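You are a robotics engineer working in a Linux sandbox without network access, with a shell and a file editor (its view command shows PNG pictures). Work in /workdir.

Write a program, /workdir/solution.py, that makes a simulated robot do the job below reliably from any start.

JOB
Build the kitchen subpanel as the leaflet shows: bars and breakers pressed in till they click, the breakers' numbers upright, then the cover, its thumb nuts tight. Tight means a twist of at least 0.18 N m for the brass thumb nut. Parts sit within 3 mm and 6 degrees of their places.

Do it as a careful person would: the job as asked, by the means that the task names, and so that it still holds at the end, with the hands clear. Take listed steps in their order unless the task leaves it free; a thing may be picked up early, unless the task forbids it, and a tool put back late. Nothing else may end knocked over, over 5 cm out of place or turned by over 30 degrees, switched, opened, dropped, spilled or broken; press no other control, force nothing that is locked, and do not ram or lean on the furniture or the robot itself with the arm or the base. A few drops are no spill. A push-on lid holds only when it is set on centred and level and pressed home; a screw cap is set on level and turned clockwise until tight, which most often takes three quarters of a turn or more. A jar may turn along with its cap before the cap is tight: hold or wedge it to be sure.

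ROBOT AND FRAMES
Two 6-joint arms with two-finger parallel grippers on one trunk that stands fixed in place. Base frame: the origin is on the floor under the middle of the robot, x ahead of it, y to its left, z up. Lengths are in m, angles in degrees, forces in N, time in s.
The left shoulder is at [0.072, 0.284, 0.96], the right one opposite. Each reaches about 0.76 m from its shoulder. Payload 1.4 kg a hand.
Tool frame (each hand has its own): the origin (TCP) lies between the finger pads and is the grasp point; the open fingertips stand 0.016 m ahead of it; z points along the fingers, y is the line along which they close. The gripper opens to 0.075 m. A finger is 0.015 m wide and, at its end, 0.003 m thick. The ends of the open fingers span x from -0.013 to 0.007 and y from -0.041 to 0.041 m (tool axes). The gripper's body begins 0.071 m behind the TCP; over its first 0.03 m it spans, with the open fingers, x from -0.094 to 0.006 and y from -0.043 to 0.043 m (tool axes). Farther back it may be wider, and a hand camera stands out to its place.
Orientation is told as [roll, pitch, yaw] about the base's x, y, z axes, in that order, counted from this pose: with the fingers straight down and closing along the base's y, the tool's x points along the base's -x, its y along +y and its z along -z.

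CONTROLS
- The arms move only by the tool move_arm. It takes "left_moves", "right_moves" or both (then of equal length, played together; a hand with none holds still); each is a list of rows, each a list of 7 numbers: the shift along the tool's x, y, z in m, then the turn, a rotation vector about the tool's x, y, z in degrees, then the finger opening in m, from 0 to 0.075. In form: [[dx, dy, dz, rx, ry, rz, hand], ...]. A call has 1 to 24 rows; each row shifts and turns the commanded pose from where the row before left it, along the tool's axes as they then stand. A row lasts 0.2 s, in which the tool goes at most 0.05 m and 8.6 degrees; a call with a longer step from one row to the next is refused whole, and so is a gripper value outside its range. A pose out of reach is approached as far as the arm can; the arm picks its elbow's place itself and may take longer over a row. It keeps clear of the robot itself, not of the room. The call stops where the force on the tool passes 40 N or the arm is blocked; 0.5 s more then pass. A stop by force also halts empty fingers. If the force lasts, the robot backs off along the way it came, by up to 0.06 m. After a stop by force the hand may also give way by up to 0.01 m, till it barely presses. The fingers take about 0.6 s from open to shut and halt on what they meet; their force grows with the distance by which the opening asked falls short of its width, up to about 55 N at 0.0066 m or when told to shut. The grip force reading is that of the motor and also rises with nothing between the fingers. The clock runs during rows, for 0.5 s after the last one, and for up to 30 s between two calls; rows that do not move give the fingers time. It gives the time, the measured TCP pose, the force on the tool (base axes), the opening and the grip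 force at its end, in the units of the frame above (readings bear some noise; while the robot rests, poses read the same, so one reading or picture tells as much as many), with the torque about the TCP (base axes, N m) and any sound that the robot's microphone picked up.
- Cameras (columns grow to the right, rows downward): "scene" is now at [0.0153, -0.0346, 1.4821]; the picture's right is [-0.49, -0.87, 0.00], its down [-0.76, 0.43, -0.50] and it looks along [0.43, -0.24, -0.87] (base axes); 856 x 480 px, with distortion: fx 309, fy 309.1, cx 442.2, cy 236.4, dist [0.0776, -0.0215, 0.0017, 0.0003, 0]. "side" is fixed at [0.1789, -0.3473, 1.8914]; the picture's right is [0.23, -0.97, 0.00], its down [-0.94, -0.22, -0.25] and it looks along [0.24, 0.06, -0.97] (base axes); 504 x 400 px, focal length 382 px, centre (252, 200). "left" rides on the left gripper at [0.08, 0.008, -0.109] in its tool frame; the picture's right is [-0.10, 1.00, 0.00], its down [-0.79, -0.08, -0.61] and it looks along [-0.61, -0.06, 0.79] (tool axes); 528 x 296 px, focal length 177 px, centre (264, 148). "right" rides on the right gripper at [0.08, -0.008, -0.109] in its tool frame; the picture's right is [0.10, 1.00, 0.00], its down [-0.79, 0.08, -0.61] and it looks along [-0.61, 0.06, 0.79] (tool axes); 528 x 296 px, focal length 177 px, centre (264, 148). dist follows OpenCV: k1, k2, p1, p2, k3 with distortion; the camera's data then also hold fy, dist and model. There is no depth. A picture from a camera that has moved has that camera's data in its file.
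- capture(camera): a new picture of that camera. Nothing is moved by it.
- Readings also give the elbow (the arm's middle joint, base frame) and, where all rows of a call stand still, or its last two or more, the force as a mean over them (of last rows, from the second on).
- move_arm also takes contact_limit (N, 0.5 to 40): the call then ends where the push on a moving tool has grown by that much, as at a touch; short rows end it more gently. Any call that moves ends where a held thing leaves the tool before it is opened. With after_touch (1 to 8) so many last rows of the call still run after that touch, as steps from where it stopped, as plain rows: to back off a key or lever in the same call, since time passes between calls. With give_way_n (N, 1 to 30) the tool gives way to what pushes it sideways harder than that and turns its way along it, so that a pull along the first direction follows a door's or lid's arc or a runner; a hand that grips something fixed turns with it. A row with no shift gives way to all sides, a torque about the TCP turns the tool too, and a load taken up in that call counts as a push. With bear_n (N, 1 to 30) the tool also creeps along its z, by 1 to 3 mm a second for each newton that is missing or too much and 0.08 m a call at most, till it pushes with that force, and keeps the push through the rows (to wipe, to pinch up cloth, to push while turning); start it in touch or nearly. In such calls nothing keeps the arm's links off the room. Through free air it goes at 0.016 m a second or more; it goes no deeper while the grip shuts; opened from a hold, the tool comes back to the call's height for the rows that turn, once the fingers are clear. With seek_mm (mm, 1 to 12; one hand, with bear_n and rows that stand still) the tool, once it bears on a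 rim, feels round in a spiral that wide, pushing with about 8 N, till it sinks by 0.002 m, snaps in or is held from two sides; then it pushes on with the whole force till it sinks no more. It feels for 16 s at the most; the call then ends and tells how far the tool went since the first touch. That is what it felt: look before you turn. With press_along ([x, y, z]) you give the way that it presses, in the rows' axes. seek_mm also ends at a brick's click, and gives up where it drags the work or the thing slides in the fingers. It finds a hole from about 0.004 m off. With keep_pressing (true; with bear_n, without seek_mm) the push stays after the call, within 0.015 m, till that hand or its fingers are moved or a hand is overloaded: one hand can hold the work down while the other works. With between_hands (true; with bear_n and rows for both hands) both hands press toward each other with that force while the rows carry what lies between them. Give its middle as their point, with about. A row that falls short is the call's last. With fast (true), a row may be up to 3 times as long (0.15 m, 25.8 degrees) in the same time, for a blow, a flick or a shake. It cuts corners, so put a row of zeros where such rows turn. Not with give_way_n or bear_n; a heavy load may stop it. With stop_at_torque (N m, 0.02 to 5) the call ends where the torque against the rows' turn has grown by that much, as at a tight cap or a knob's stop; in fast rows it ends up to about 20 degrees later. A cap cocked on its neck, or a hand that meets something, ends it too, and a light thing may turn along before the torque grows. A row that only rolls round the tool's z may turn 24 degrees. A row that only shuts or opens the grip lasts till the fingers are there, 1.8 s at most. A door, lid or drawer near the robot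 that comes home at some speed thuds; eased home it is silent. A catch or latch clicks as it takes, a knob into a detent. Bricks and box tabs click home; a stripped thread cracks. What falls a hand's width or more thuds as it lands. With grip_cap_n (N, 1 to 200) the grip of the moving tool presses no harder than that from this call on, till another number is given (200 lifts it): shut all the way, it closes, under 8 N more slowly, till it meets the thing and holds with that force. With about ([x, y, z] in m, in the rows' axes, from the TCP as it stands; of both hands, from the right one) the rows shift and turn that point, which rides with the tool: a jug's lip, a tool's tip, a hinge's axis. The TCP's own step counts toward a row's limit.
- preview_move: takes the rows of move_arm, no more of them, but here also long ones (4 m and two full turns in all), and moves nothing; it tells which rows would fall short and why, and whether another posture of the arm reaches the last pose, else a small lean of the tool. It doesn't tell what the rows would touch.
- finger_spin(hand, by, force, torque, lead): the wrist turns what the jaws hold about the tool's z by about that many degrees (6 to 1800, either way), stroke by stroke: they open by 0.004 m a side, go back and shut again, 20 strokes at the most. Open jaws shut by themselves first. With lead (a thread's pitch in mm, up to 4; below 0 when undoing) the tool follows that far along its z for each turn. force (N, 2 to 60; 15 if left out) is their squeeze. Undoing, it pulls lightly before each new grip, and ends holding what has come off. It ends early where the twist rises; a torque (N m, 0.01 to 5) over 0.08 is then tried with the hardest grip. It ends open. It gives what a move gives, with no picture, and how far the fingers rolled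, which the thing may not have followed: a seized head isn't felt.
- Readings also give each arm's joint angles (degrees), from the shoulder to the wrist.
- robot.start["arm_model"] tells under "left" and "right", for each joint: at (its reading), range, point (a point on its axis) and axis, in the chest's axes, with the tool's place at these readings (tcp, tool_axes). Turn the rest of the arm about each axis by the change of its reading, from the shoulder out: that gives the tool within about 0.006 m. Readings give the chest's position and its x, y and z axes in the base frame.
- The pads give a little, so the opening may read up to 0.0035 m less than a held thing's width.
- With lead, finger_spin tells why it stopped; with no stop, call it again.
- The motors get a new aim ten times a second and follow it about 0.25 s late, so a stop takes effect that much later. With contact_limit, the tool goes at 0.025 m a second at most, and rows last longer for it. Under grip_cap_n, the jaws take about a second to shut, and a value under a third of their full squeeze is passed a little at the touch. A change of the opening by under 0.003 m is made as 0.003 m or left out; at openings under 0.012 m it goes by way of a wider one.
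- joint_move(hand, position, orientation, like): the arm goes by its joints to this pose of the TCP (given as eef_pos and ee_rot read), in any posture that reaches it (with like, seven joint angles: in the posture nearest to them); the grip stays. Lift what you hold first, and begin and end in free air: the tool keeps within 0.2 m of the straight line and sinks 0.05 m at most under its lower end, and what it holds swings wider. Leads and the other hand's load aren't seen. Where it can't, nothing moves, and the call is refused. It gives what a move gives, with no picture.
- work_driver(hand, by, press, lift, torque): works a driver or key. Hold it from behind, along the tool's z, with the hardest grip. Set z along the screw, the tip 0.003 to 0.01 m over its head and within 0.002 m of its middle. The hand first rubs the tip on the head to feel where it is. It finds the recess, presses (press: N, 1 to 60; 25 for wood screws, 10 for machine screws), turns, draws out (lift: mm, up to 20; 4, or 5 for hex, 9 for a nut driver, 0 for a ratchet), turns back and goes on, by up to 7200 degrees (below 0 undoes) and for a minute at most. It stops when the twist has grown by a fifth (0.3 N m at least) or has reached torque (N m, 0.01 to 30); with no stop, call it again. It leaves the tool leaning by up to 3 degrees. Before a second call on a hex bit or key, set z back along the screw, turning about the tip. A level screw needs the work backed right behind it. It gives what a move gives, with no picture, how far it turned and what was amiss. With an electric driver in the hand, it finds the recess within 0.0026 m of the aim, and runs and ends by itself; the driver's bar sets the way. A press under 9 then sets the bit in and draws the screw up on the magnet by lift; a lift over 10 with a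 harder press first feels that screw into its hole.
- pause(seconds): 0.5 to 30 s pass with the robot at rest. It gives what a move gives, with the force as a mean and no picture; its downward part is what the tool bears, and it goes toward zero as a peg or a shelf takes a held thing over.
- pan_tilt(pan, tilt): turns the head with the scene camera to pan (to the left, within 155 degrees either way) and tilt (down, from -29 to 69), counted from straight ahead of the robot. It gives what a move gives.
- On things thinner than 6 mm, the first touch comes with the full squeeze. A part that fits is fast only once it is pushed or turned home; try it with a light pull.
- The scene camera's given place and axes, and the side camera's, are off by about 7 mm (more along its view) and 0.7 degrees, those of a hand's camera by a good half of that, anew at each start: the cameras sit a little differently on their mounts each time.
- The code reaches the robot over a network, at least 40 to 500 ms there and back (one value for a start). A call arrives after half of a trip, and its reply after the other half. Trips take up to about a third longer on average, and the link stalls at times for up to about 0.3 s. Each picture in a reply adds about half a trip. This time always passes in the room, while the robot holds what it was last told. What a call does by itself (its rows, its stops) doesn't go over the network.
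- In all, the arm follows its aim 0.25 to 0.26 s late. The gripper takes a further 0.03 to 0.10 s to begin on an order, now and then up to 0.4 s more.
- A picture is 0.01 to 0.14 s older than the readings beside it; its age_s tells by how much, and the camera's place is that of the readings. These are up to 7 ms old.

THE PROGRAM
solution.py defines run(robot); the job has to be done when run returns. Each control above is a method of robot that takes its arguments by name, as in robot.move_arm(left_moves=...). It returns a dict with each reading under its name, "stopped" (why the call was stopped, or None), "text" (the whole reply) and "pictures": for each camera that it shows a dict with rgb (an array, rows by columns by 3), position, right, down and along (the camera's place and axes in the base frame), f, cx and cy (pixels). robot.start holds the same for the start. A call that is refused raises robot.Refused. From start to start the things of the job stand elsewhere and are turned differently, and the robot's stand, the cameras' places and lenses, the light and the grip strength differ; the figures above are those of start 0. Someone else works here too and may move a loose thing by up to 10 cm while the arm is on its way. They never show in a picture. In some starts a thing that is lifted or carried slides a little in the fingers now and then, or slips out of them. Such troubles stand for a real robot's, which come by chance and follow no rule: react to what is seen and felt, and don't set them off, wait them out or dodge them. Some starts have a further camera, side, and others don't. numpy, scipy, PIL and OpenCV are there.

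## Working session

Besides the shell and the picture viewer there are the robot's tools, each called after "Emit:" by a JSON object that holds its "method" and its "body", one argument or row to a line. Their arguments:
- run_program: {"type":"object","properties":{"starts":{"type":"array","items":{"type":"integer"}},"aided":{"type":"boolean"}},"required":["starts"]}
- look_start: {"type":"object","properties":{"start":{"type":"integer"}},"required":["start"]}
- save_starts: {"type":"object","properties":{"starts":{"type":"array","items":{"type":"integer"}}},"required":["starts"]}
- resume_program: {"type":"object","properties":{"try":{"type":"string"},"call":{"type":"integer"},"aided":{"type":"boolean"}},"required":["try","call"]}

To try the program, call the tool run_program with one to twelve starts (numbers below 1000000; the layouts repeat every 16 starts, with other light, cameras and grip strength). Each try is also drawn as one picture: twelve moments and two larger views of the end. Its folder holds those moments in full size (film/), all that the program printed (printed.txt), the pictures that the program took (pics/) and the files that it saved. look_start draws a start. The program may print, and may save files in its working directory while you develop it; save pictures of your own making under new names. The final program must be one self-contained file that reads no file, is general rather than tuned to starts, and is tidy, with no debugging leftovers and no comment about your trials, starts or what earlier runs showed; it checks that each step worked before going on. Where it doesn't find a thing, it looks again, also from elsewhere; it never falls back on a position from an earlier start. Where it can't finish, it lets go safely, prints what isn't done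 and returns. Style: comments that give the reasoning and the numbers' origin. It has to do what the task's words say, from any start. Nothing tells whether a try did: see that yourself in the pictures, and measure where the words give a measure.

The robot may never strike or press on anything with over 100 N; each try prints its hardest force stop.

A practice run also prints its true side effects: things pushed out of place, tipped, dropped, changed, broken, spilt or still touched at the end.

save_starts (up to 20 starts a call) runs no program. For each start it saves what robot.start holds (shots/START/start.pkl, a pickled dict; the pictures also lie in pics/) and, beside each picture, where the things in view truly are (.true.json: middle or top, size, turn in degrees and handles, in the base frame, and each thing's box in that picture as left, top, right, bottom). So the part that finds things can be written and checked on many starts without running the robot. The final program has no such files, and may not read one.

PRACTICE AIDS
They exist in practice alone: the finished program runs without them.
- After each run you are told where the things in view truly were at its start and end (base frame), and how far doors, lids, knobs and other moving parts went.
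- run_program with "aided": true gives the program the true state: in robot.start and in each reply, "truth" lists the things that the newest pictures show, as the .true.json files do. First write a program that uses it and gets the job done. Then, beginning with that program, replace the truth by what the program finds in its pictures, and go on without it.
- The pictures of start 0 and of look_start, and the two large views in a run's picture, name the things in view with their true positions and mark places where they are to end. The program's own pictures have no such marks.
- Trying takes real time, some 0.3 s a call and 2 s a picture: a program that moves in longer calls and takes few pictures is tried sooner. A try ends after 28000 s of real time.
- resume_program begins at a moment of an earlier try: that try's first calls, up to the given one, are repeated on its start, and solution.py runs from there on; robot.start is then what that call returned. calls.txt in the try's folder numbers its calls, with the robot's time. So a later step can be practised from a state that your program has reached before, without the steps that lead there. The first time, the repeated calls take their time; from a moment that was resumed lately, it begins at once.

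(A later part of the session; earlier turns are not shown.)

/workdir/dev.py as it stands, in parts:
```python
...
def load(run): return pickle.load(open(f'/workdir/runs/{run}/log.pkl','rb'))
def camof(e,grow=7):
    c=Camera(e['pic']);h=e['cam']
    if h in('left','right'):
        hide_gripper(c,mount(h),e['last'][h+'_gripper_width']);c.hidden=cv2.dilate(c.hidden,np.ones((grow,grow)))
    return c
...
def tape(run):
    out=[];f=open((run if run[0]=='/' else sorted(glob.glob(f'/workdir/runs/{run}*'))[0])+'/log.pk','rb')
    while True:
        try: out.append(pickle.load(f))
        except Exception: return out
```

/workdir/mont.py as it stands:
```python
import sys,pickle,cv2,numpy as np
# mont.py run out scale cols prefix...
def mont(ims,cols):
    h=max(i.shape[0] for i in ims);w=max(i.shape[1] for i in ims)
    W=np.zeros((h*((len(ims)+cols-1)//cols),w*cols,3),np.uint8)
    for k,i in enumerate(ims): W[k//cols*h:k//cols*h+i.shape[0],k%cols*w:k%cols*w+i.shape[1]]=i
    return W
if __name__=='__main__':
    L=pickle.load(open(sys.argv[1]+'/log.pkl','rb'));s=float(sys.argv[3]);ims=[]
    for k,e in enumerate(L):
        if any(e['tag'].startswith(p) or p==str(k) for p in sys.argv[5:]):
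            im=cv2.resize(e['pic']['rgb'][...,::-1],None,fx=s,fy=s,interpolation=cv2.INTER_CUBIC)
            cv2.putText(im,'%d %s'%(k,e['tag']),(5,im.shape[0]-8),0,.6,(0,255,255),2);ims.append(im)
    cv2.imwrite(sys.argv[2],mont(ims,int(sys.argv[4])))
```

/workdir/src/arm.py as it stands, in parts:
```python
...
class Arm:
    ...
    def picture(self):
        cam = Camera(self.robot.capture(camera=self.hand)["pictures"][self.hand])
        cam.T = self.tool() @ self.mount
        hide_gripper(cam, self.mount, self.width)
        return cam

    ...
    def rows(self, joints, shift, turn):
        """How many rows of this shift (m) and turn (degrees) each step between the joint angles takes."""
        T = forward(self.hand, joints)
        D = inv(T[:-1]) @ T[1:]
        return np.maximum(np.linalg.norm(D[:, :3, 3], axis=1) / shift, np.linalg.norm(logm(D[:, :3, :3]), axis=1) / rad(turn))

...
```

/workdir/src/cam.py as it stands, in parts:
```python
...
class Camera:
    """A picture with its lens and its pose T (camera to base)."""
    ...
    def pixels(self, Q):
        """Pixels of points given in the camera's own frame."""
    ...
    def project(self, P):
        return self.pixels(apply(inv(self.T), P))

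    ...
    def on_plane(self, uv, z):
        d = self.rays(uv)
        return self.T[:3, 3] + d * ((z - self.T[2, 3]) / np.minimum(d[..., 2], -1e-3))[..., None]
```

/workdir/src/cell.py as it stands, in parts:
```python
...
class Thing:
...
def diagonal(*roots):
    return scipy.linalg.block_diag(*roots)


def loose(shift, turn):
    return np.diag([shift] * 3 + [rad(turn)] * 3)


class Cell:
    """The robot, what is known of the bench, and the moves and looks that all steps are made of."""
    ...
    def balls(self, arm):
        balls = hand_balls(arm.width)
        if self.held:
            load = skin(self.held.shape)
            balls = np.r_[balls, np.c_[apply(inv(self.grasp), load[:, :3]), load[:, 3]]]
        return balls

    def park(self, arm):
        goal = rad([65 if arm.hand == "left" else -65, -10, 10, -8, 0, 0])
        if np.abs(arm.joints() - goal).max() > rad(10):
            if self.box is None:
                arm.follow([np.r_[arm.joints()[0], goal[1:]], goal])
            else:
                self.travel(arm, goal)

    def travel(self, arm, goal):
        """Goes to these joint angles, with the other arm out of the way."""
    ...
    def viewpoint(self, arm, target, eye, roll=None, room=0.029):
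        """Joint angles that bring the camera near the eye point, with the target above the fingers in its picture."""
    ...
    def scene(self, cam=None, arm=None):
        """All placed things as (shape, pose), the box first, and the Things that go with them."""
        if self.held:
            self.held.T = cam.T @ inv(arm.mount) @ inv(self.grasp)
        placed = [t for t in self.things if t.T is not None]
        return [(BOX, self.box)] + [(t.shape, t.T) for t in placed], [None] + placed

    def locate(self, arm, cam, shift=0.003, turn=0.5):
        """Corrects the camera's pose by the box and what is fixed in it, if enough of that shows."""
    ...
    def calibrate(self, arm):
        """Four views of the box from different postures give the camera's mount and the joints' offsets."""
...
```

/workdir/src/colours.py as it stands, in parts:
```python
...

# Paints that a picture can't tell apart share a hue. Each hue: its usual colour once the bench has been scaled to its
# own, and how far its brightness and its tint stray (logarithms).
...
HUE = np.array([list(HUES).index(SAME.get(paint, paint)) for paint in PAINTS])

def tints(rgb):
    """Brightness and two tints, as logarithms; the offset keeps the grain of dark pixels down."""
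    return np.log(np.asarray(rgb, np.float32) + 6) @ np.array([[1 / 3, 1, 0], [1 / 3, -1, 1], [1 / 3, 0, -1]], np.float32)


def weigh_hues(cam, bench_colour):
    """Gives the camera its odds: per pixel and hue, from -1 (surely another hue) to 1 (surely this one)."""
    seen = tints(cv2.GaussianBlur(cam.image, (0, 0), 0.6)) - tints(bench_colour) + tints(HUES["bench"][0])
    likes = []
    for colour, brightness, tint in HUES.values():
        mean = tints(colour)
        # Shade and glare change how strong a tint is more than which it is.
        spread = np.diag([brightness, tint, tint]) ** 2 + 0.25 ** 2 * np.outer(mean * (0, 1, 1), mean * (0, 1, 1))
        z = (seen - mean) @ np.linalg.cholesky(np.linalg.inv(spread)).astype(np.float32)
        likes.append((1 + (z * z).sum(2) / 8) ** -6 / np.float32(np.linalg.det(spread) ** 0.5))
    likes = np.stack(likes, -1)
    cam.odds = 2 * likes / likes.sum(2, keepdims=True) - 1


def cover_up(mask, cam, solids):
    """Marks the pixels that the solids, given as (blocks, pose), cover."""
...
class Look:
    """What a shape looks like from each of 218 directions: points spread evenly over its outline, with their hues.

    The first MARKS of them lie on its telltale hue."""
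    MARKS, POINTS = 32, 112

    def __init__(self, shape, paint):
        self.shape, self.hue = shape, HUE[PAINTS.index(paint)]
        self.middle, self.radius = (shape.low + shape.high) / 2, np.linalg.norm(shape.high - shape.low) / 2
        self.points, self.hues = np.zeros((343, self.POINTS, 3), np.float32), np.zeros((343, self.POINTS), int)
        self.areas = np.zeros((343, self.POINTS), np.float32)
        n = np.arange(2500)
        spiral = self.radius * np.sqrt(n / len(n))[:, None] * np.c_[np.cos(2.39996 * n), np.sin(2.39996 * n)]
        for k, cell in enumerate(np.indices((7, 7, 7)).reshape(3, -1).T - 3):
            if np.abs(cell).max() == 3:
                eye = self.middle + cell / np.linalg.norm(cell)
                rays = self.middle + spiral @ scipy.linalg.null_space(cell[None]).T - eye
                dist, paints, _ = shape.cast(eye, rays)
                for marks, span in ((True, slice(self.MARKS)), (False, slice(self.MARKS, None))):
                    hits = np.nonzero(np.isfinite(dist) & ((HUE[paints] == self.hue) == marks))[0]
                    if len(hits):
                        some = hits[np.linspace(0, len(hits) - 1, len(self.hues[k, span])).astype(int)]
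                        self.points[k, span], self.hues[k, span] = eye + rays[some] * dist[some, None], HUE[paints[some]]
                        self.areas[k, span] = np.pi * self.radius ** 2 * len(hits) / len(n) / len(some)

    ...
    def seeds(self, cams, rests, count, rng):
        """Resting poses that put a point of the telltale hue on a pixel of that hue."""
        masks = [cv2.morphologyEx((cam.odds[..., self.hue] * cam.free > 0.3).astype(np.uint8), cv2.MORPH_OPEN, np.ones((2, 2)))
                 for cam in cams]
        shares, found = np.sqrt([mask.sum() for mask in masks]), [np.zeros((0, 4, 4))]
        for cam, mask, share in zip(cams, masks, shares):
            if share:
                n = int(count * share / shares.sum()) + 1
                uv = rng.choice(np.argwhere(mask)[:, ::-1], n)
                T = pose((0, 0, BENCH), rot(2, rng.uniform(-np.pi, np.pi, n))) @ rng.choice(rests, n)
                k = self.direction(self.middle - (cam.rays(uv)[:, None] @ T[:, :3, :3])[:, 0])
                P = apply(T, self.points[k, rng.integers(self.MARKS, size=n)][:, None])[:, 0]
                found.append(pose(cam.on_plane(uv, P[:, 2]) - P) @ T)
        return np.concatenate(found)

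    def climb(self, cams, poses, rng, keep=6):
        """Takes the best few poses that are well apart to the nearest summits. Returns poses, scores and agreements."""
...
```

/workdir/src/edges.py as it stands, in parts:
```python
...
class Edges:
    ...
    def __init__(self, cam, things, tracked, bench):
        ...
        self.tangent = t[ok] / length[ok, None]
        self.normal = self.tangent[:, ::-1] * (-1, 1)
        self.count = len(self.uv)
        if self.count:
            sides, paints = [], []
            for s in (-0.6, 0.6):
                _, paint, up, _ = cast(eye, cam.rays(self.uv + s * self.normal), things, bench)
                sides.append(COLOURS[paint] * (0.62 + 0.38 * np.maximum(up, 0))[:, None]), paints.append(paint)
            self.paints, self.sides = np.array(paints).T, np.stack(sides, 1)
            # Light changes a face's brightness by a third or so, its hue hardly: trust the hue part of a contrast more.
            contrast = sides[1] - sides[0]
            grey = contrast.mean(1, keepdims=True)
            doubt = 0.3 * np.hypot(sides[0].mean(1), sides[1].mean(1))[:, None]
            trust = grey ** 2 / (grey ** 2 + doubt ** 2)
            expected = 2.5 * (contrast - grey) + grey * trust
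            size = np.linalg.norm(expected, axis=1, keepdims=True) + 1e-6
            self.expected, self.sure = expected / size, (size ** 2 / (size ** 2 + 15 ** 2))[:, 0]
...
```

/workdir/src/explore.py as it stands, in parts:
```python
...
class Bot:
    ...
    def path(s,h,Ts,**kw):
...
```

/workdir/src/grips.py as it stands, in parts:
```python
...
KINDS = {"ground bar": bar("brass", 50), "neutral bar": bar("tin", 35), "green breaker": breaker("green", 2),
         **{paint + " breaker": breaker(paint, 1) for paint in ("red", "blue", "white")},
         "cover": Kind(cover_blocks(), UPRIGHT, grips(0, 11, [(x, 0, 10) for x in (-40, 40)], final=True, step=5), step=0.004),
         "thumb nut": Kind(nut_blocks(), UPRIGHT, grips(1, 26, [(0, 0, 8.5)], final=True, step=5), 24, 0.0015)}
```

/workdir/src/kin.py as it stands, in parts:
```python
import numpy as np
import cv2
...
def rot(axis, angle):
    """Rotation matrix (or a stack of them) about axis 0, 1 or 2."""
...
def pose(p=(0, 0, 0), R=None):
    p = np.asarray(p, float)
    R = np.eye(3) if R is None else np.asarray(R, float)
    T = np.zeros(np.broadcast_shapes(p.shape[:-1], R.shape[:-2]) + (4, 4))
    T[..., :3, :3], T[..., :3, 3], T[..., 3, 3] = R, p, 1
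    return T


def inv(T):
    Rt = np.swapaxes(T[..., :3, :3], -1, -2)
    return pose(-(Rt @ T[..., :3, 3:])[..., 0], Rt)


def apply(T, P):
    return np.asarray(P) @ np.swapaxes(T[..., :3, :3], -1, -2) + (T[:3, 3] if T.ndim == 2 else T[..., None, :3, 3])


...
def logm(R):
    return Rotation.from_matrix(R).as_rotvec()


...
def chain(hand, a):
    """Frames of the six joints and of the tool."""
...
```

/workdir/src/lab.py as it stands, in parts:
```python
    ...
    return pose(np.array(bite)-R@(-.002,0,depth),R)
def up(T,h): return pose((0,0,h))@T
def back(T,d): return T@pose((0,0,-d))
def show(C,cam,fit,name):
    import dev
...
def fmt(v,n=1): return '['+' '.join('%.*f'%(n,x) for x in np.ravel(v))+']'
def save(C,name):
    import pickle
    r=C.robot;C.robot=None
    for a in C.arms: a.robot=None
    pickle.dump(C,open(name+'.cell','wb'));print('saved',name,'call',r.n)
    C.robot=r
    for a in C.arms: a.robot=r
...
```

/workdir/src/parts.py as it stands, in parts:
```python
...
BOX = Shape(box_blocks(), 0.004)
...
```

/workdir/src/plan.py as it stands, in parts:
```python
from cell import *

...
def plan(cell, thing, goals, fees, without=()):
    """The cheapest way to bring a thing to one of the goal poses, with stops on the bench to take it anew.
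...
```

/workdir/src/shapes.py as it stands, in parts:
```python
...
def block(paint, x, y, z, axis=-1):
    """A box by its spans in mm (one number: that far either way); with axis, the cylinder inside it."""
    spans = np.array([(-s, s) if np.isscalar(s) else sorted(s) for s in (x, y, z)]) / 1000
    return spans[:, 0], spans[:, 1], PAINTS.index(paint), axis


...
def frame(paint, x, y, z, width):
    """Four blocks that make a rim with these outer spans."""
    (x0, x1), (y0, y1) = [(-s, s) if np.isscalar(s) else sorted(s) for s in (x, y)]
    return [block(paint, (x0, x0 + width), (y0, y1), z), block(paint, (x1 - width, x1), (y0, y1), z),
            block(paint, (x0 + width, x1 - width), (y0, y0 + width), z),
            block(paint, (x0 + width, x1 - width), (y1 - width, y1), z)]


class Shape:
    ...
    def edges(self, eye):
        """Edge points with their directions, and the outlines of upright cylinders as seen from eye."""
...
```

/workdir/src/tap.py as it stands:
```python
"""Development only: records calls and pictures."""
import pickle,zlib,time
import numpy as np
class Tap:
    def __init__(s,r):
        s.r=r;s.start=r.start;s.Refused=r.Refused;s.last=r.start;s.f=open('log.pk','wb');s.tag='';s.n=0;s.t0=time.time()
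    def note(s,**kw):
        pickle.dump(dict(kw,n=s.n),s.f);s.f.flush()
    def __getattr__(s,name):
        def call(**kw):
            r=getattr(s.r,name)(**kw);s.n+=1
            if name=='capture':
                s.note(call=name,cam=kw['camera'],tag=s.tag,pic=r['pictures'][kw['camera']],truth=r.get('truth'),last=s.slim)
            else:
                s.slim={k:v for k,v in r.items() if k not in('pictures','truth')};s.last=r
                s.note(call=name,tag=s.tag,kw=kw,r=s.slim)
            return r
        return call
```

View /workdir/v/a.png

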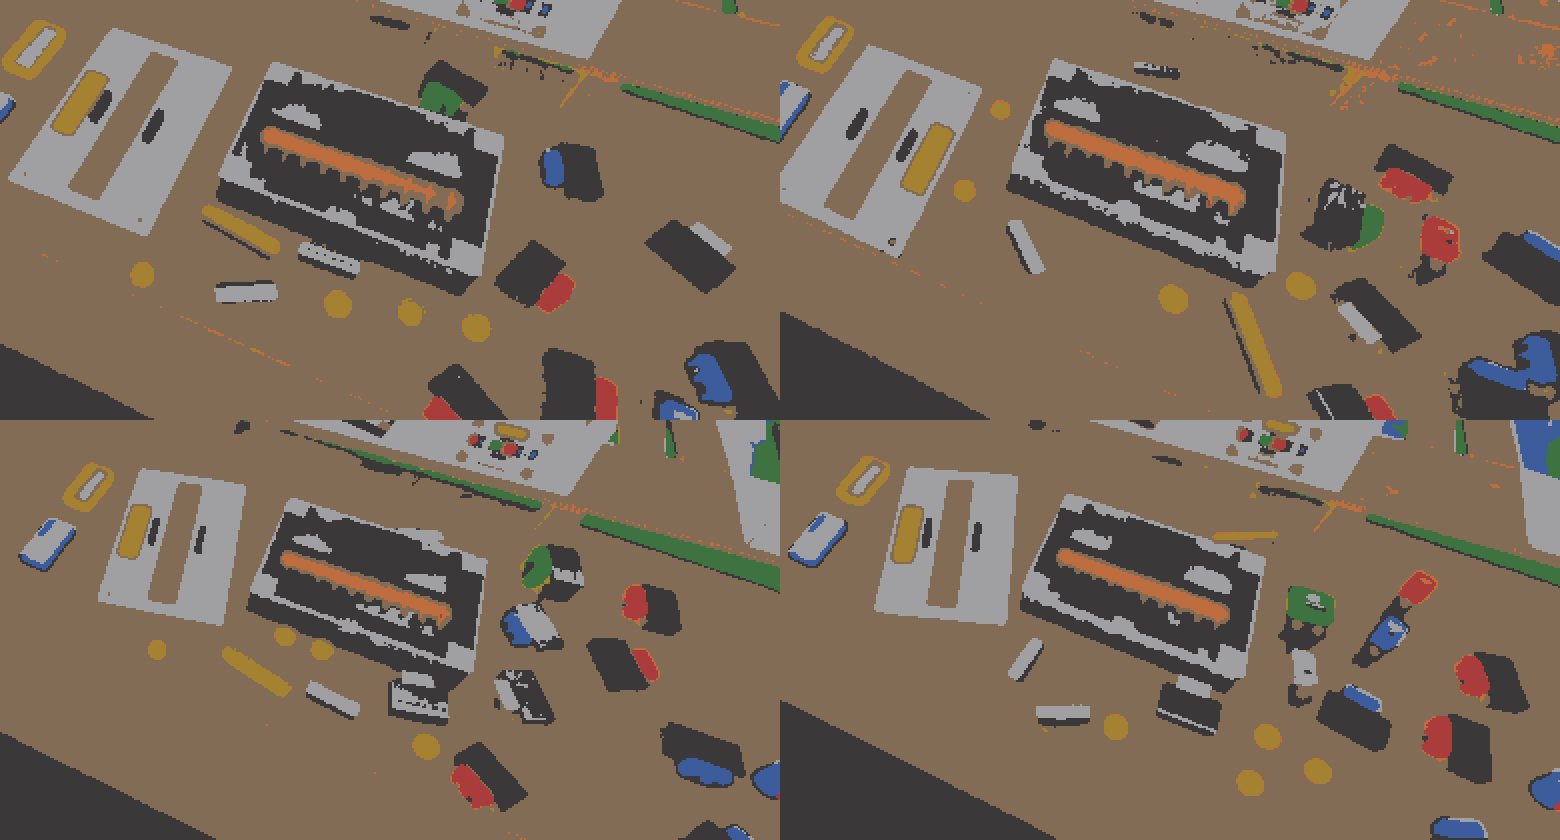

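```bash
cd /workdir && python - <<'EOF'
s=open('src/colours.py').read()
a=s.index('# Paints that a picture');b=s.index('def tints')
s=s[:a]+'''# The hues that pixels are sorted into: each one's usual colour once the bench has been scaled to its own, and how far
# its brightness and its tint stray (logarithms).
HUES = dict(bench=((130, 108, 85), 0.35, 0.05), dark=((48, 46, 47), 0.35, 0.07), grey=((100, 99, 101), 0.2, 0.07),
            light=((185, 185, 186), 0.25, 0.07), copper=((190, 110, 62), 0.35, 0.1), red=((170, 60, 60), 0.35, 0.16),
            blue=((60, 92, 155), 0.35, 0.16), green=((62, 115, 65), 0.35, 0.16), brass=((165, 130, 50), 0.5, 0.14))
# How well each hue goes with a paint, where that isn't simply the hue of its name. Glare turns black to grey.
SHOWS_AS = dict(black=dict(dark=1, grey=0.7), body=dict(dark=1, grey=0.85), hole=dict(dark=1, bench=0.7, brass=0.5),
                floor=dict(dark=1, grey=1, light=0.7), wall=dict(dark=0.7, grey=1, light=1), steel=dict(grey=1, light=1),
                white=dict(grey=0.6, light=1), tin=dict(dark=0.2, grey=0.9, light=1, bench=0.15), yellow=dict(brass=1))
GOES_WITH = np.array([[SHOWS_AS.get(paint, {paint: 1}).get(hue, 0) for paint in PAINTS] for hue in HUES], np.float32)


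'''+s[b:]
s=s.replace('per pixel and hue, from -1 (surely another hue) to 1 (surely this one)','per pixel and paint, from -1 (surely another paint) to 1 (surely this one)')
s=s.replace('cam.odds = 2 * likes / likes.sum(2, keepdims=True) - 1','cam.odds = 2 * (likes / likes.sum(2, keepdims=True)) @ GOES_WITH - 1')
s=s.replace('self.shape, self.hue = shape, HUE[PAINTS.index(paint)]','self.shape, self.paint = shape, PAINTS.index(paint)')
s=s.replace('(HUE[paints] == self.hue)','(paints == self.paint)').replace('HUE[paints[some]]','paints[some]').replace('self.hues','self.paints').replace('self.hue]','self.paint]')
s=s.replace('with their hues','with their paints').replace('telltale hue','telltale paint').replace('of that hue','that looks like it')
s+='''

TELLTALE = {"cover": "yellow", "green breaker": "green", "red breaker": "red", "blue breaker": "blue", "white breaker": "white",
            "ground bar": "brass", "neutral bar": "tin", "thumb nut": "brass"}


@functools.cache
def look_of(name):
    return Look(KINDS[name].shape, TELLTALE[name])
'''
open('src/colours.py','w').write(s)
s=open('src/kin.py').read()
s=s.replace('import numpy as np','import functools\n\nimport numpy as np',1)
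open('src/kin.py','w').write(s)
EOF
cat > src/search.py <<'EOF'
from cell import *

BENCH_TOP = [block("bench", (1000 * BENCH_FRONT, 215), 800, (-1, 0))]


def head_picture(cell, pan):
    for arm in cell.arms:
        cell.park(arm)
    cell.robot.pan_tilt(pan=float(pan), tilt=52)
    cam = Camera(cell.robot.capture(camera="scene")["pictures"]["scene"])
    for arm in cell.arms:
        joints = chain(arm.hand, arm.joints())
        links = np.concatenate([np.linspace(a[:3, 3], b[:3, 3], 5) for a, b in zip(joints, joints[1:])])
        cover_up(cam.hidden, cam, [([block("body", 60, 60, 60)], pose(p)) for p in links])
    return cam


def find_box(cell):
    """Finds the box by its copper and its edges. Its pose as the head camera gives it anchors all that follows."""
    look, rng = Look(BOX, "copper"), np.random.default_rng(0)
    for pan in (-5, -30, 20, -15, 10):
        cam = head_picture(cell, pan)
        P = cam.on_plane(np.stack(np.meshgrid(np.arange(cam.w), np.arange(cam.h)), -1), BENCH)
        cam.free = (1 - cam.hidden) * (np.abs(P[..., 0] - 0.58) < 0.33) * (np.abs(P[..., 1]) < 0.75)
        # Wherever the robot stands, the strip 0.4 to 0.64 m ahead of it is mostly bare bench.
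        weigh_hues(cam, np.median(cam.image[(np.abs(P[..., 0] - 0.52) < 0.12) & (np.abs(P[..., 1]) < 0.9)], 0))
        seeds = look.seeds([cam], [np.eye(4)], 12000, rng)
        seeds = seeds[seeds[:, 0, 0] > 0.85]
        if len(seeds):
            rough = look.climb([cam], seeds, rng)[0][0]
            root = diagonal(np.zeros((6, 0)), np.diag([0.008, 0.008, 0.004, 0.003, 0.003, 0.04]))
            fit = max((Fit(cam, [(BOX, pose(shift) @ rough)], [0], [0], root, BENCH)
                       for shift in ((0, 0, 0), (0, 0.012, 0), (0, -0.012, 0), (-0.008, 0, 0))), key=lambda f: f.share[0])
            if fit.share[0] > 0.45:
                T = fit.things[0][1]
                cell.box = pose((*T[:2, 3], BENCH), rot(2, logm(T[:3, :3])[2]))
                cam.T = cell.box @ inv(T) @ cam.T
                return cam
    return None


def head_view(cell, turn):
    """A picture from the head, turned by so many degrees from the box, with the camera's pose corrected by the box."""
    cam = head_picture(cell, np.degrees(np.arctan2(cell.box[1, 3], cell.box[0, 3])) + turn)
    shapes, things = cell.scene()
    Fit(cam, shapes, [k for k, t in enumerate(things) if t is None or t.home], [], loose(0.005, 0.5), BENCH)
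    return cam


def hand_view(cell, arm, target, eye):
    """A picture from a hand; target and eye are in the box's frame."""
    joints = cell.viewpoint(arm, apply(cell.box, target), apply(cell.box, eye))
    if joints is None:
        return []
    cell.travel(arm, joints)
    cam = arm.picture()
    cell.locate(arm, cam)
    return [cam]


def claim(cell, cam, *without):
    """Frees those pixels of a picture for the search that show bench top, or parts other than those known."""
    if not hasattr(cam, "odds"):
        cam.bench = cover_up(np.zeros_like(cam.hidden), cam, [(BENCH_TOP, cell.box)]) * (1 - cam.hidden)
        cam.bench *= 1 - cover_up(np.zeros_like(cam.hidden), cam, [(FURNISHINGS + [block("wall", 103, 153, (0, RIM))], cell.box)])
    known = [(t.kind.blocks, t.T) for t in cell.things if t.T is not None and t not in without and t is not cell.held]
    cam.free = cam.bench * (1 - cv2.dilate(cover_up(np.zeros_like(cam.hidden), cam, known), np.ones((3, 3))))
    if not hasattr(cam, "odds"):
        # The bench is brown in any light, and that tells it from the cover or a part that fills much of a picture.
        colours = cam.image[cam.free > 0]
        colours = colours[colours[:, 0] > 1.12 * colours[:, 2]]
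        weigh_hues(cam, np.median(colours, 0) if len(colours) > 300 else HUES["bench"][0])


def detect(cell, cams, thing, near=None, within=0.15):
    """The best-supported resting pose for a thing among the unclaimed pixels, or None."""
    look, rng = look_of(thing.name), np.random.default_rng(0)
    for cam in cams:
        claim(cell, cam, thing)
    seeds = look.seeds(cams, thing.kind.rests, 3000, rng)
    if near is not None:
        seeds = seeds[np.linalg.norm(apply(seeds, look.middle[None])[:, 0] - near, axis=1) < within]
    if not len(seeds):
        return None
    poses, scores, agreements = look.climb(cams, seeds, rng)
    thing.dev = scores, agreements
    return poses[0] if agreements[0] > 0.2 else None
EOF
python - <<'EOF'
s=open('/workdir/src/cell.py').read()
s=s.replace("        if self.held:\n            self.held.T = cam.T","        if self.held and arm:\n            self.held.T = cam.T")
s=s.replace("placed = [t for t in self.things if t.T is not None]","placed = [t for t in self.things if t.T is not None and (arm or t is not self.held)]")
open('/workdir/src/cell.py','w').write(s)
s=open('/workdir/src/plan.py').read()
open('/workdir/src/plan.py','w').write(s.replace('from cell import *','from search import *'))
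s=open('/workdir/src/lab.py').read()
s=s.replace('from cell import *','from plan import *').replace('def up(T,h): return pose((0,0,h))@T\ndef back(T,d): return T@pose((0,0,-d))\n','')
open('/workdir/src/lab.py','w').write(s)
EOF
cat > solution.py <<'EOF'
import sys,os,pickle
os.environ['OPENBLAS_NUM_THREADS']='1'
sys.path[:0]=['/workdir/src','/workdir']
from lab import *
def run(robot):
    cv2.setNumThreads(1)
    robot=Tap(robot);C=Cell(robot)
    cams=[find_box(C)]
    cams+=[head_view(C,-18)]
    l,r=C.arms
    cams+=C.calibrate(l)
    cams+=hand_view(C,l,(.14,.05,0),(.12,.08,.27))+hand_view(C,l,(-.17,0,0),(-.2,.05,.24))
    cams+=C.calibrate(r)
    cams+=hand_view(C,r,(.14,-.1,0),(.12,-.14,.27))+hand_view(C,r,(.08,-.33,0),(.03,-.33,.26))+hand_view(C,r,(-.12,-.42,0),(-.14,-.4,.26))+hand_view(C,r,(-.16,-.2,0),(-.18,-.22,.24))
    for c in cams:
        for k in('image','odds','free'): c.__dict__.pop(k,None)
    C.cams=cams;C.truth=[e for e in __import__('dev').tape(os.getcwd()) if e['call']=='capture']
    C.truth=[e['truth'] for e in C.truth]
    save(C,'survey');print(len(cams),C.box[:2,3],np.degrees(logm(C.box[:3,:3])[2]))
EOF
```

```text
(no output)
```

Emit:
{"method": "run_program", "body": {
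  "starts": [13,14],
  "aided": true
}}

```text
start 13: the program ran to its end; ended at 74 s after 36 calls; force stops 0; side effects: none; picture: runs/014_start13/film.png
truly, at the start (base frame, m): grey subpanel cover middle [0.488, 0.414, 0.74], turned 6.0 degrees; red breaker middle [0.477, -0.294, 0.742], turned 65.0 degrees; blue breaker middle [0.358, -0.35, 0.742], turned -119.0 degrees; white breaker middle [0.652, -0.321, 0.742], turned 159.0 degrees; wide green breaker middle [0.69, -0.078, 0.755], turned -129.0 degrees; red breaker middle [0.509, -0.105, 0.742], turned -142.0 degrees; red breaker middle [0.484, -0.213, 0.742], turned -120.0 degrees; blue breaker middle [0.375, -0.252, 0.742], turned -135.0 degrees; white breaker middle [0.377, -0.13, 0.742], turned -138.0 degrees; blue breaker middle [0.671, -0.201, 0.742], turned -5.0 degrees; short neutral bar middle [0.396, 0.014, 0.737], turned 53.0 degrees; short neutral bar middle [0.424, 0.104, 0.742], turned -91.0 degrees; long brass ground bar middle [0.331, 0.079, 0.742], turned -92.0 degrees; brass thumb nut middle [0.427, 0.201, 0.738], turned 56.0 degrees; brass thumb nut middle [0.334, 0.197, 0.738], turned 6.0 degrees; brass thumb nut middle [0.375, 0.097, 0.738], turned 81.0 degrees
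truly, at the end (base frame, m): grey subpanel cover middle [0.488, 0.414, 0.74], turned 6.0 degrees; red breaker middle [0.477, -0.294, 0.742], turned 65.0 degrees; blue breaker middle [0.358, -0.35, 0.742], turned -119.0 degrees; white breaker middle [0.652, -0.321, 0.742], turned 159.0 degrees; wide green breaker middle [0.69, -0.078, 0.755], turned -129.0 degrees; red breaker middle [0.509, -0.105, 0.742], turned -142.0 degrees; red breaker middle [0.484, -0.213, 0.742], turned -120.0 degrees; blue breaker middle [0.375, -0.252, 0.742], turned -135.0 degrees; white breaker middle [0.377, -0.13, 0.742], turned -138.0 degrees; blue breaker middle [0.671, -0.201, 0.742], turned -5.0 degrees; short neutral bar middle [0.396, 0.014, 0.737], turned 53.0 degrees; short neutral bar middle [0.424, 0.104, 0.742], turned -91.0 degrees; long brass ground bar middle [0.331, 0.079, 0.742], turned -92.0 degrees; brass thumb nut middle [0.427, 0.201, 0.738], turned 56.0 degrees; brass thumb nut middle [0.334, 0.197, 0.738], turned 6.0 degrees; brass thumb nut middle [0.375, 0.097, 0.738], turned 81.0 degrees
saved survey call 36
14 [0.542  0.1101] 0.7000584474411089

start 14: the program ran to its end; ended at 67 s after 34 calls; force stops 0; side effects: none; picture: runs/014_start14/film.png
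truly, at the start (base frame, m): grey subpanel cover middle [0.535, 0.357, 0.74], turned -1.0 degrees; red breaker middle [0.58, -0.203, 0.742], turned -164.0 degrees; blue breaker middle [0.367, -0.354, 0.742], turned 178.0 degrees; white breaker middle [0.433, -0.363, 0.764], turned -38.0 degrees; wide green breaker middle [0.697, -0.216, 0.755], turned 125.0 degrees; red breaker middle [0.466, -0.255, 0.742], turned 155.0 degrees; red breaker middle [0.646, -0.34, 0.742], turned -114.0 degrees; blue breaker middle [0.369, -0.207, 0.742], turned -7.0 degrees; white breaker middle [0.39, 0.026, 0.742], turned -60.0 degrees; blue breaker middle [0.517, -0.365, 0.742], turned 176.0 degrees; short neutral bar middle [0.426, 0.206, 0.737], turned 171.0 degrees; short neutral bar middle [0.47, 0.072, 0.742], turned -89.0 degrees; long brass ground bar middle [0.469, -0.047, 0.737], turned -72.0 degrees; brass thumb nut middle [0.434, 0.142, 0.738], turned -166.0 degrees; brass thumb nut middle [0.388, 0.084, 0.738], turned 29.0 degrees; brass thumb nut middle [0.46, -0.156, 0.738], turned 64.0 degrees
truly, at the end (base frame, m): grey subpanel cover middle [0.535, 0.357, 0.74], turned -1.0 degrees; red breaker middle [0.58, -0.203, 0.742], turned -164.0 degrees; blue breaker middle [0.367, -0.354, 0.742], turned 178.0 degrees; white breaker middle [0.433, -0.363, 0.764], turned -38.0 degrees; wide green breaker middle [0.697, -0.216, 0.755], turned 125.0 degrees; red breaker middle [0.466, -0.255, 0.742], turned 155.0 degrees; red breaker middle [0.646, -0.34, 0.742], turned -114.0 degrees; blue breaker middle [0.369, -0.207, 0.742], turned -7.0 degrees; white breaker middle [0.39, 0.026, 0.742], turned -60.0 degrees; blue breaker middle [0.517, -0.365, 0.742], turned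 176.0 degrees; short neutral bar middle [0.426, 0.206, 0.737], turned 171.0 degrees; short neutral bar middle [0.47, 0.072, 0.742], turned -89.0 degrees; long brass ground bar middle [0.469, -0.047, 0.737], turned -72.0 degrees; brass thumb nut middle [0.434, 0.142, 0.738], turned -166.0 degrees; brass thumb nut middle [0.388, 0.084, 0.738], turned 29.0 degrees; brass thumb nut middle [0.46, -0.156, 0.738], turned 64.0 degrees
saved survey call 34
13 [0.6022 0.0334] 0.10980067806052748
```

```bash
cd /workdir && cat > mkdata.py <<'EOF'
import sys,time;sys.path[:0]=['/workdir/src']
import dev,pickle,os
from lab import *
os.makedirs('data',exist_ok=True)
class R:
    def __init__(s,st): s.start=st
for s in range(15):
    if s>12:
        C=pickle.load(open(f'runs/014_start{s}/survey.cell','rb'));C.truth=C.truth[0]
    else:
        L=dev.tape('009_start8' if s==8 else '010_start%d'%s+'/../010_start%d'%s)
        C=Cell(R(pickle.load(open(f'shots/{s}/start.pkl','rb'))));C.robot=None
        for a in C.arms:a.robot=None
        C.box=[e for e in L if e['call']=='box'][0]['T'];C.box[2,3]=.73
        fits={e['n']:e for e in L if e['call']=='fit'};C.cams=[]
        for e in L:
            if e['call']!='capture':continue
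            if not C.cams: C.truth=e['truth']
            c=dev.camof(e)
            if e['cam']=='scene':
                if e['n']==min(x['n'] for x in L if x['call']=='capture')+4: continue
                Fit(c,[(BOX,C.box)],[0],[],loose(.006,.6),BENCH)
            elif e['n'] in fits and e['tag']!='narrow': c.T=fits[e['n']]['T' if fits[e['n']]['ok'] else 'Tp']
            else: continue
            del c.image;C.cams.append(c)
    pickle.dump(C,open(f'data/{s}.cell','wb'));print(s,len(C.cams),len(C.truth),end='; ')
EOF
OPENBLAS_NUM_THREADS=1 python mkdata.py
cat > tdet.py <<'EOF'
import sys,time,os;os.environ['OPENBLAS_NUM_THREADS']='1';sys.path[:0]=['/workdir/src']
import dev,pickle
from lab import *
cv2.setNumThreads(1)
STOCK=['cover','green breaker']+['red breaker']*3+['blue breaker']*3+['white breaker']*2+['ground bar']+['neutral bar']*2+['thumb nut']*4
def restof(t): return int(np.argmax(t.kind.rests[:,2,:3]@t.T[2,:3]))
for s in map(int,sys.argv[1:]):
    C=pickle.load(open(f'data/{s}.cell','rb'));t0=time.time()
    for c in C.cams: c.image=c.rgb.astype(np.float32)
    C.things=[Thing(n) for n in STOCK]
    for t in C.things: t.T=detect(C,C.cams,t)
    tr=[u for u in C.truth];rows=[]
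    for t in C.things:
        if t.T is None: rows.append((t,None,None));continue
        m=apply(t.T,t.kind.middle);c=[u for u in tr if t.name in u['name']]
        u=min(c,key=lambda u:np.hypot(*(m-u['centre'])[:2]));rows.append((t,u,m-u['centre']))
    off=np.median([r[2] for r in rows if r[1]],0);off[2]=0;out=[]
    for t,u,d in rows:
        if u is None: out.append(t.name+' MISSING');continue
        d=(d-off)*1e3;ax=t.T[:3,0 if 'breaker' in t.name else 1];dy=(np.degrees(np.arctan2(ax[1],ax[0]))-u['yaw']+45)%90-45
        bad=np.hypot(*d[:2])>8 or abs(d[2])>2.5 or (abs(dy)>8 and 'nut' not in t.name) or t.dev[1][0]<.45
        if bad: out.append('%s r%d d%s y%.0f ag %.2f'%(t.name,restof(t),fmt(d,0),dy,t.dev[1][0]))
    print(s,'%.1fs'%(time.time()-t0),'minag %.2f'%min(t.dev[1][0] for t in C.things if t.T is not None),out,flush=True)
    for c in C.cams:
        for k in('image','odds','free','bench'): c.__dict__.pop(k,None)
    pickle.dump(C,open(f'data/{s}.det','wb'))
EOF
(python tdet.py 0 1 2 3 4 5 6 > o1 2>&1 & python tdet.py 7 8 9 10 11 12 13 14 > o2 2>&1; wait); cat o1 o2
```

```text
0 6 16; 1 17 16; 2 17 16; 3 17 16; 4 17 16; 5 17 16; 6 16 16; 7 17 16; 8 17 16; 9 17 16; 10 6 16; 11 16 16; 12 16 16; 13 14 16; 14 13 16; 0 3.0s minag 0.20 ['red breaker r0 d[0 3 0] y14 ag 0.72', 'blue breaker r0 d[1 -0 0] y13 ag 0.53', 'white breaker r1 d[-252 323 0] y-22 ag 0.47', 'white breaker r2 d[-149 486 0] y-29 ag 0.65', 'ground bar r0 d[292 -198 4] y9 ag 0.72', 'neutral bar r2 d[283 -343 -5] y-20 ag 0.52', 'neutral bar r1 d[15 -6 0] y-4 ag 0.49', 'thumb nut r0 d[-70 -314 -0] y-30 ag 0.48', 'thumb nut r0 d[6 -0 -0] y1 ag 0.23', 'thumb nut r0 d[-6 -81 -0] y-27 ag 0.20']
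1 5.1s minag 0.32 ['red breaker r2 d[-3 -3 0] y-19 ag 0.49', 'blue breaker r2 d[1 -2 0] y-6 ag 0.39', 'white breaker r1 d[91 394 0] y-28 ag 0.59', 'ground bar r0 d[3 -3 4] y-0 ag 0.32', 'neutral bar r2 d[-75 -407 0] y-9 ag 0.42', 'thumb nut r0 d[22 -76 -0] y14 ag 0.34', 'thumb nut r0 d[2 -2 -0] y-29 ag 0.36']
2 4.9s minag 0.37 ['blue breaker r2 d[2 -4 0] y-4 ag 0.37', 'blue breaker r2 d[0 -4 0] y1 ag 0.43', 'ground bar r0 d[1 3 -1] y2 ag 0.39', 'thumb nut r0 d[-1 -53 -0] y35 ag 0.48']
3 4.7s minag 0.23 ['green breaker r1 d[1 -0 0] y-2 ag 0.33', 'red breaker r2 d[0 -3 0] y-2 ag 0.42', 'red breaker r1 d[-2 0 0] y-4 ag 0.39', 'red breaker r0 d[-2 1 0] y-3 ag 0.23', 'blue breaker r2 d[-0 -0 0] y-3 ag 0.39', 'blue breaker r2 d[-2 -0 0] y-7 ag 0.42', 'blue breaker r1 d[-2 -2 0] y-5 ag 0.32', 'white breaker r2 d[-0 0 0] y1 ag 0.30', 'white breaker r2 d[3 -0 0] y-4 ag 0.31', 'ground bar MISSING', 'neutral bar r1 d[2 -4 0] y1 ag 0.42', 'thumb nut r0 d[83 -129 -0] y-35 ag 0.64']
4 4.6s minag 0.23 ['red breaker r1 d[-1 -1 0] y1 ag 0.38', 'blue breaker r1 d[0 2 0] y4 ag 0.44', 'blue breaker r2 d[-0 0 0] y-3 ag 0.42', 'blue breaker r0 d[0 2 0] y3 ag 0.23', 'white breaker r1 d[1 -2 0] y7 ag 0.44', 'white breaker r1 d[-30 219 -22] y-33 ag 0.32', 'ground bar r1 d[14 1 0] y3 ag 0.30', 'neutral bar r0 d[-2 -5 4] y6 ag 0.65', 'thumb nut r0 d[45 -164 -0] y-40 ag 0.64']
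5 4.5s minag 0.28 ['white breaker r1 d[-171 365 0] y41 ag 0.57', 'ground bar r0 d[-0 1 -1] y-2 ag 0.40', 'neutral bar r0 d[188 -362 4] y12 ag 0.61', 'thumb nut r0 d[-34 -50 -0] y-29 ag 0.51', 'thumb nut r0 d[2 0 -0] y36 ag 0.28']
6 4.4s minag 0.34 ['green breaker r2 d[0 -0 0] y-0 ag 0.37', 'red breaker r2 d[5 -6 0] y-6 ag 0.54', 'red breaker r0 d[-1 1 0] y-7 ag 0.39', 'blue breaker MISSING', 'ground bar r0 d[-2 8 4] y0 ag 0.34', 'neutral bar r0 d[3 -2 4] y1 ag 0.81', 'thumb nut r0 d[-5 -64 -0] y-6 ag 0.64']
7 5.8s minag 0.42 ['green breaker r0 d[1 -1 0] y1 ag 0.44', 'white breaker r1 d[-142 423 0] y8 ag 0.46', 'ground bar r1 d[-1 0 0] y2 ag 0.42', 'neutral bar r2 d[5 -218 0] y-31 ag 0.61', 'thumb nut r0 d[6 53 -0] y-5 ag 0.50']
8 4.9s minag 0.47 ['ground bar r0 d[105 -79 4] y8 ag 0.80', 'thumb nut r0 d[1 54 -0] y-29 ag 0.63', 'thumb nut MISSING', 'thumb nut MISSING']
9 5.0s minag 0.39 ['blue breaker r1 d[-1 1 0] y3 ag 0.45', 'blue breaker r2 d[-1 -0 0] y-1 ag 0.39', 'ground bar r0 d[6 1 4] y-3 ag 0.44', 'neutral bar r0 d[-0 0 4] y-6 ag 0.73', 'thumb nut r0 d[84 -94 -0] y4 ag 0.52', 'thumb nut r0 d[261 253 -0] y-30 ag 0.89']
10 2.0s minag 0.26 ['blue breaker r1 d[3 0 0] y8 ag 0.49', 'thumb nut r0 d[34 -88 -0] y42 ag 0.70', 'thumb nut r0 d[-0 0 -0] y-26 ag 0.39', 'thumb nut r0 d[-1 -2 -0] y35 ag 0.26', 'thumb nut r0 d[218 363 -0] y-4 ag 0.67']
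11 4.6s minag 0.27 ['green breaker r0 d[0 -1 0] y-1 ag 0.41', 'red breaker r2 d[-0 -2 0] y1 ag 0.45', 'red breaker r0 d[0 2 0] y-8 ag 0.44', 'blue breaker r0 d[1 -0 0] y1 ag 0.41', 'white breaker r0 d[1 -0 0] y0 ag 0.41', 'ground bar r2 d[-1 3 0] y0 ag 0.27', 'thumb nut r0 d[-64 11 -0] y-37 ag 0.46']
12 4.5s minag 0.38 ['red breaker r0 d[-0 -1 0] y-1 ag 0.38', 'blue breaker MISSING', 'white breaker r2 d[-1 -3 0] y2 ag 0.42', 'ground bar r0 d[6 -4 4] y0 ag 0.61', 'neutral bar r0 d[2 1 4] y4 ag 0.75', 'thumb nut r0 d[50 23 -0] y18 ag 0.43']
13 3.8s minag 0.25 ['red breaker r2 d[-1 -2 0] y-5 ag 0.42', 'red breaker r1 d[0 1 0] y-1 ag 0.32', 'blue breaker r1 d[2 2 0] y-3 ag 0.38', 'blue breaker r2 d[-0 -3 0] y-0 ag 0.37', 'white breaker r1 d[63 239 0] y-43 ag 0.44', 'neutral bar r0 d[2 -1 4] y-1 ag 0.80', 'neutral bar r0 d[269 -331 4] y-34 ag 0.40', 'thumb nut r0 d[-47 -137 -0] y26 ag 0.63', 'thumb nut r0 d[-0 3 -0] y-12 ag 0.43', 'thumb nut r0 d[-5 1 -0] y28 ag 0.25']
14 3.7s minag 0.32 ['green breaker r1 d[2 -0 0] y-9 ag 0.48', 'white breaker r1 d[98 41 0] y-30 ag 0.35', 'ground bar r2 d[-1 0 0] y1 ag 0.39', 'neutral bar r0 d[-2 1 4] y2 ag 0.58', 'neutral bar r0 d[7 1 -1] y18 ag 0.72', 'thumb nut r0 d[141 30 -0] y8 ag 0.72', 'thumb nut r0 d[1 -0 -0] y-21 ag 0.32', 'thumb nut r0 d[205 371 -0] y28 ag 0.89', 'thumb nut MISSING']
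```

```bash
cd /workdir && cat > vdet.py <<'EOF'
import sys,time,os;os.environ['OPENBLAS_NUM_THREADS']='1';sys.path[:0]=['/workdir/src']
import dev,pickle
from lab import *
import colours
def wire(im,c,t,col,s=1):
    for lo,hi,*_ in t.kind.blocks:
        P=lo+np.indices((2,2,2)).reshape(3,-1).T*(hi-lo);Q=apply(inv(c.T)@t.T,P)
        if Q[:,2].min()>.02: cv2.polylines(im,[cv2.convexHull((((c.pixels(Q)+.5)*s-.5)*4).astype(np.int32))],True,col,1,cv2.LINE_AA,2)
if __name__=='__main__':
  ims=[]
  for a in sys.argv[1:]:
    s,k=map(int,a.split(':'));C=pickle.load(open(f'data/{s}.det','rb'));c=C.cams[k];c.image=c.rgb.astype(np.float32)
    claim(C,c,*C.things);G=colours.GOES_WITH;o=c.odds;del c.odds;colours.GOES_WITH=np.eye(len(HUES),dtype='f');claim(C,c,*C.things);colours.GOES_WITH=G
    lab=np.array([v[0] for v in HUES.values()],np.uint8)[c.odds.argmax(2)][...,::-1].copy();lab[c.free==0]=(60,0,60)
    im=c.rgb[...,::-1].copy()
    for t in C.things:
        if t.T is not None: wire(lab,c,t,(255,255,0))
    if c.w>600:
        u=c.project(apply(C.box,(0,-.05,0))).astype(int);sl=np.s_[max(u[1]-100,0):u[1]+140,max(u[0]-264,0):u[0]+264]
    else: sl=np.s_[:240]
    ims+=[cv2.resize(x[sl],None,fx=1.4,fy=1.4) for x in(im,lab)]
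  cv2.imwrite('v/a.png',dev.mont(ims,2))
EOF
python vdet.py 3:0 3:13 3:14 8:3
```

```text
(no output)
```

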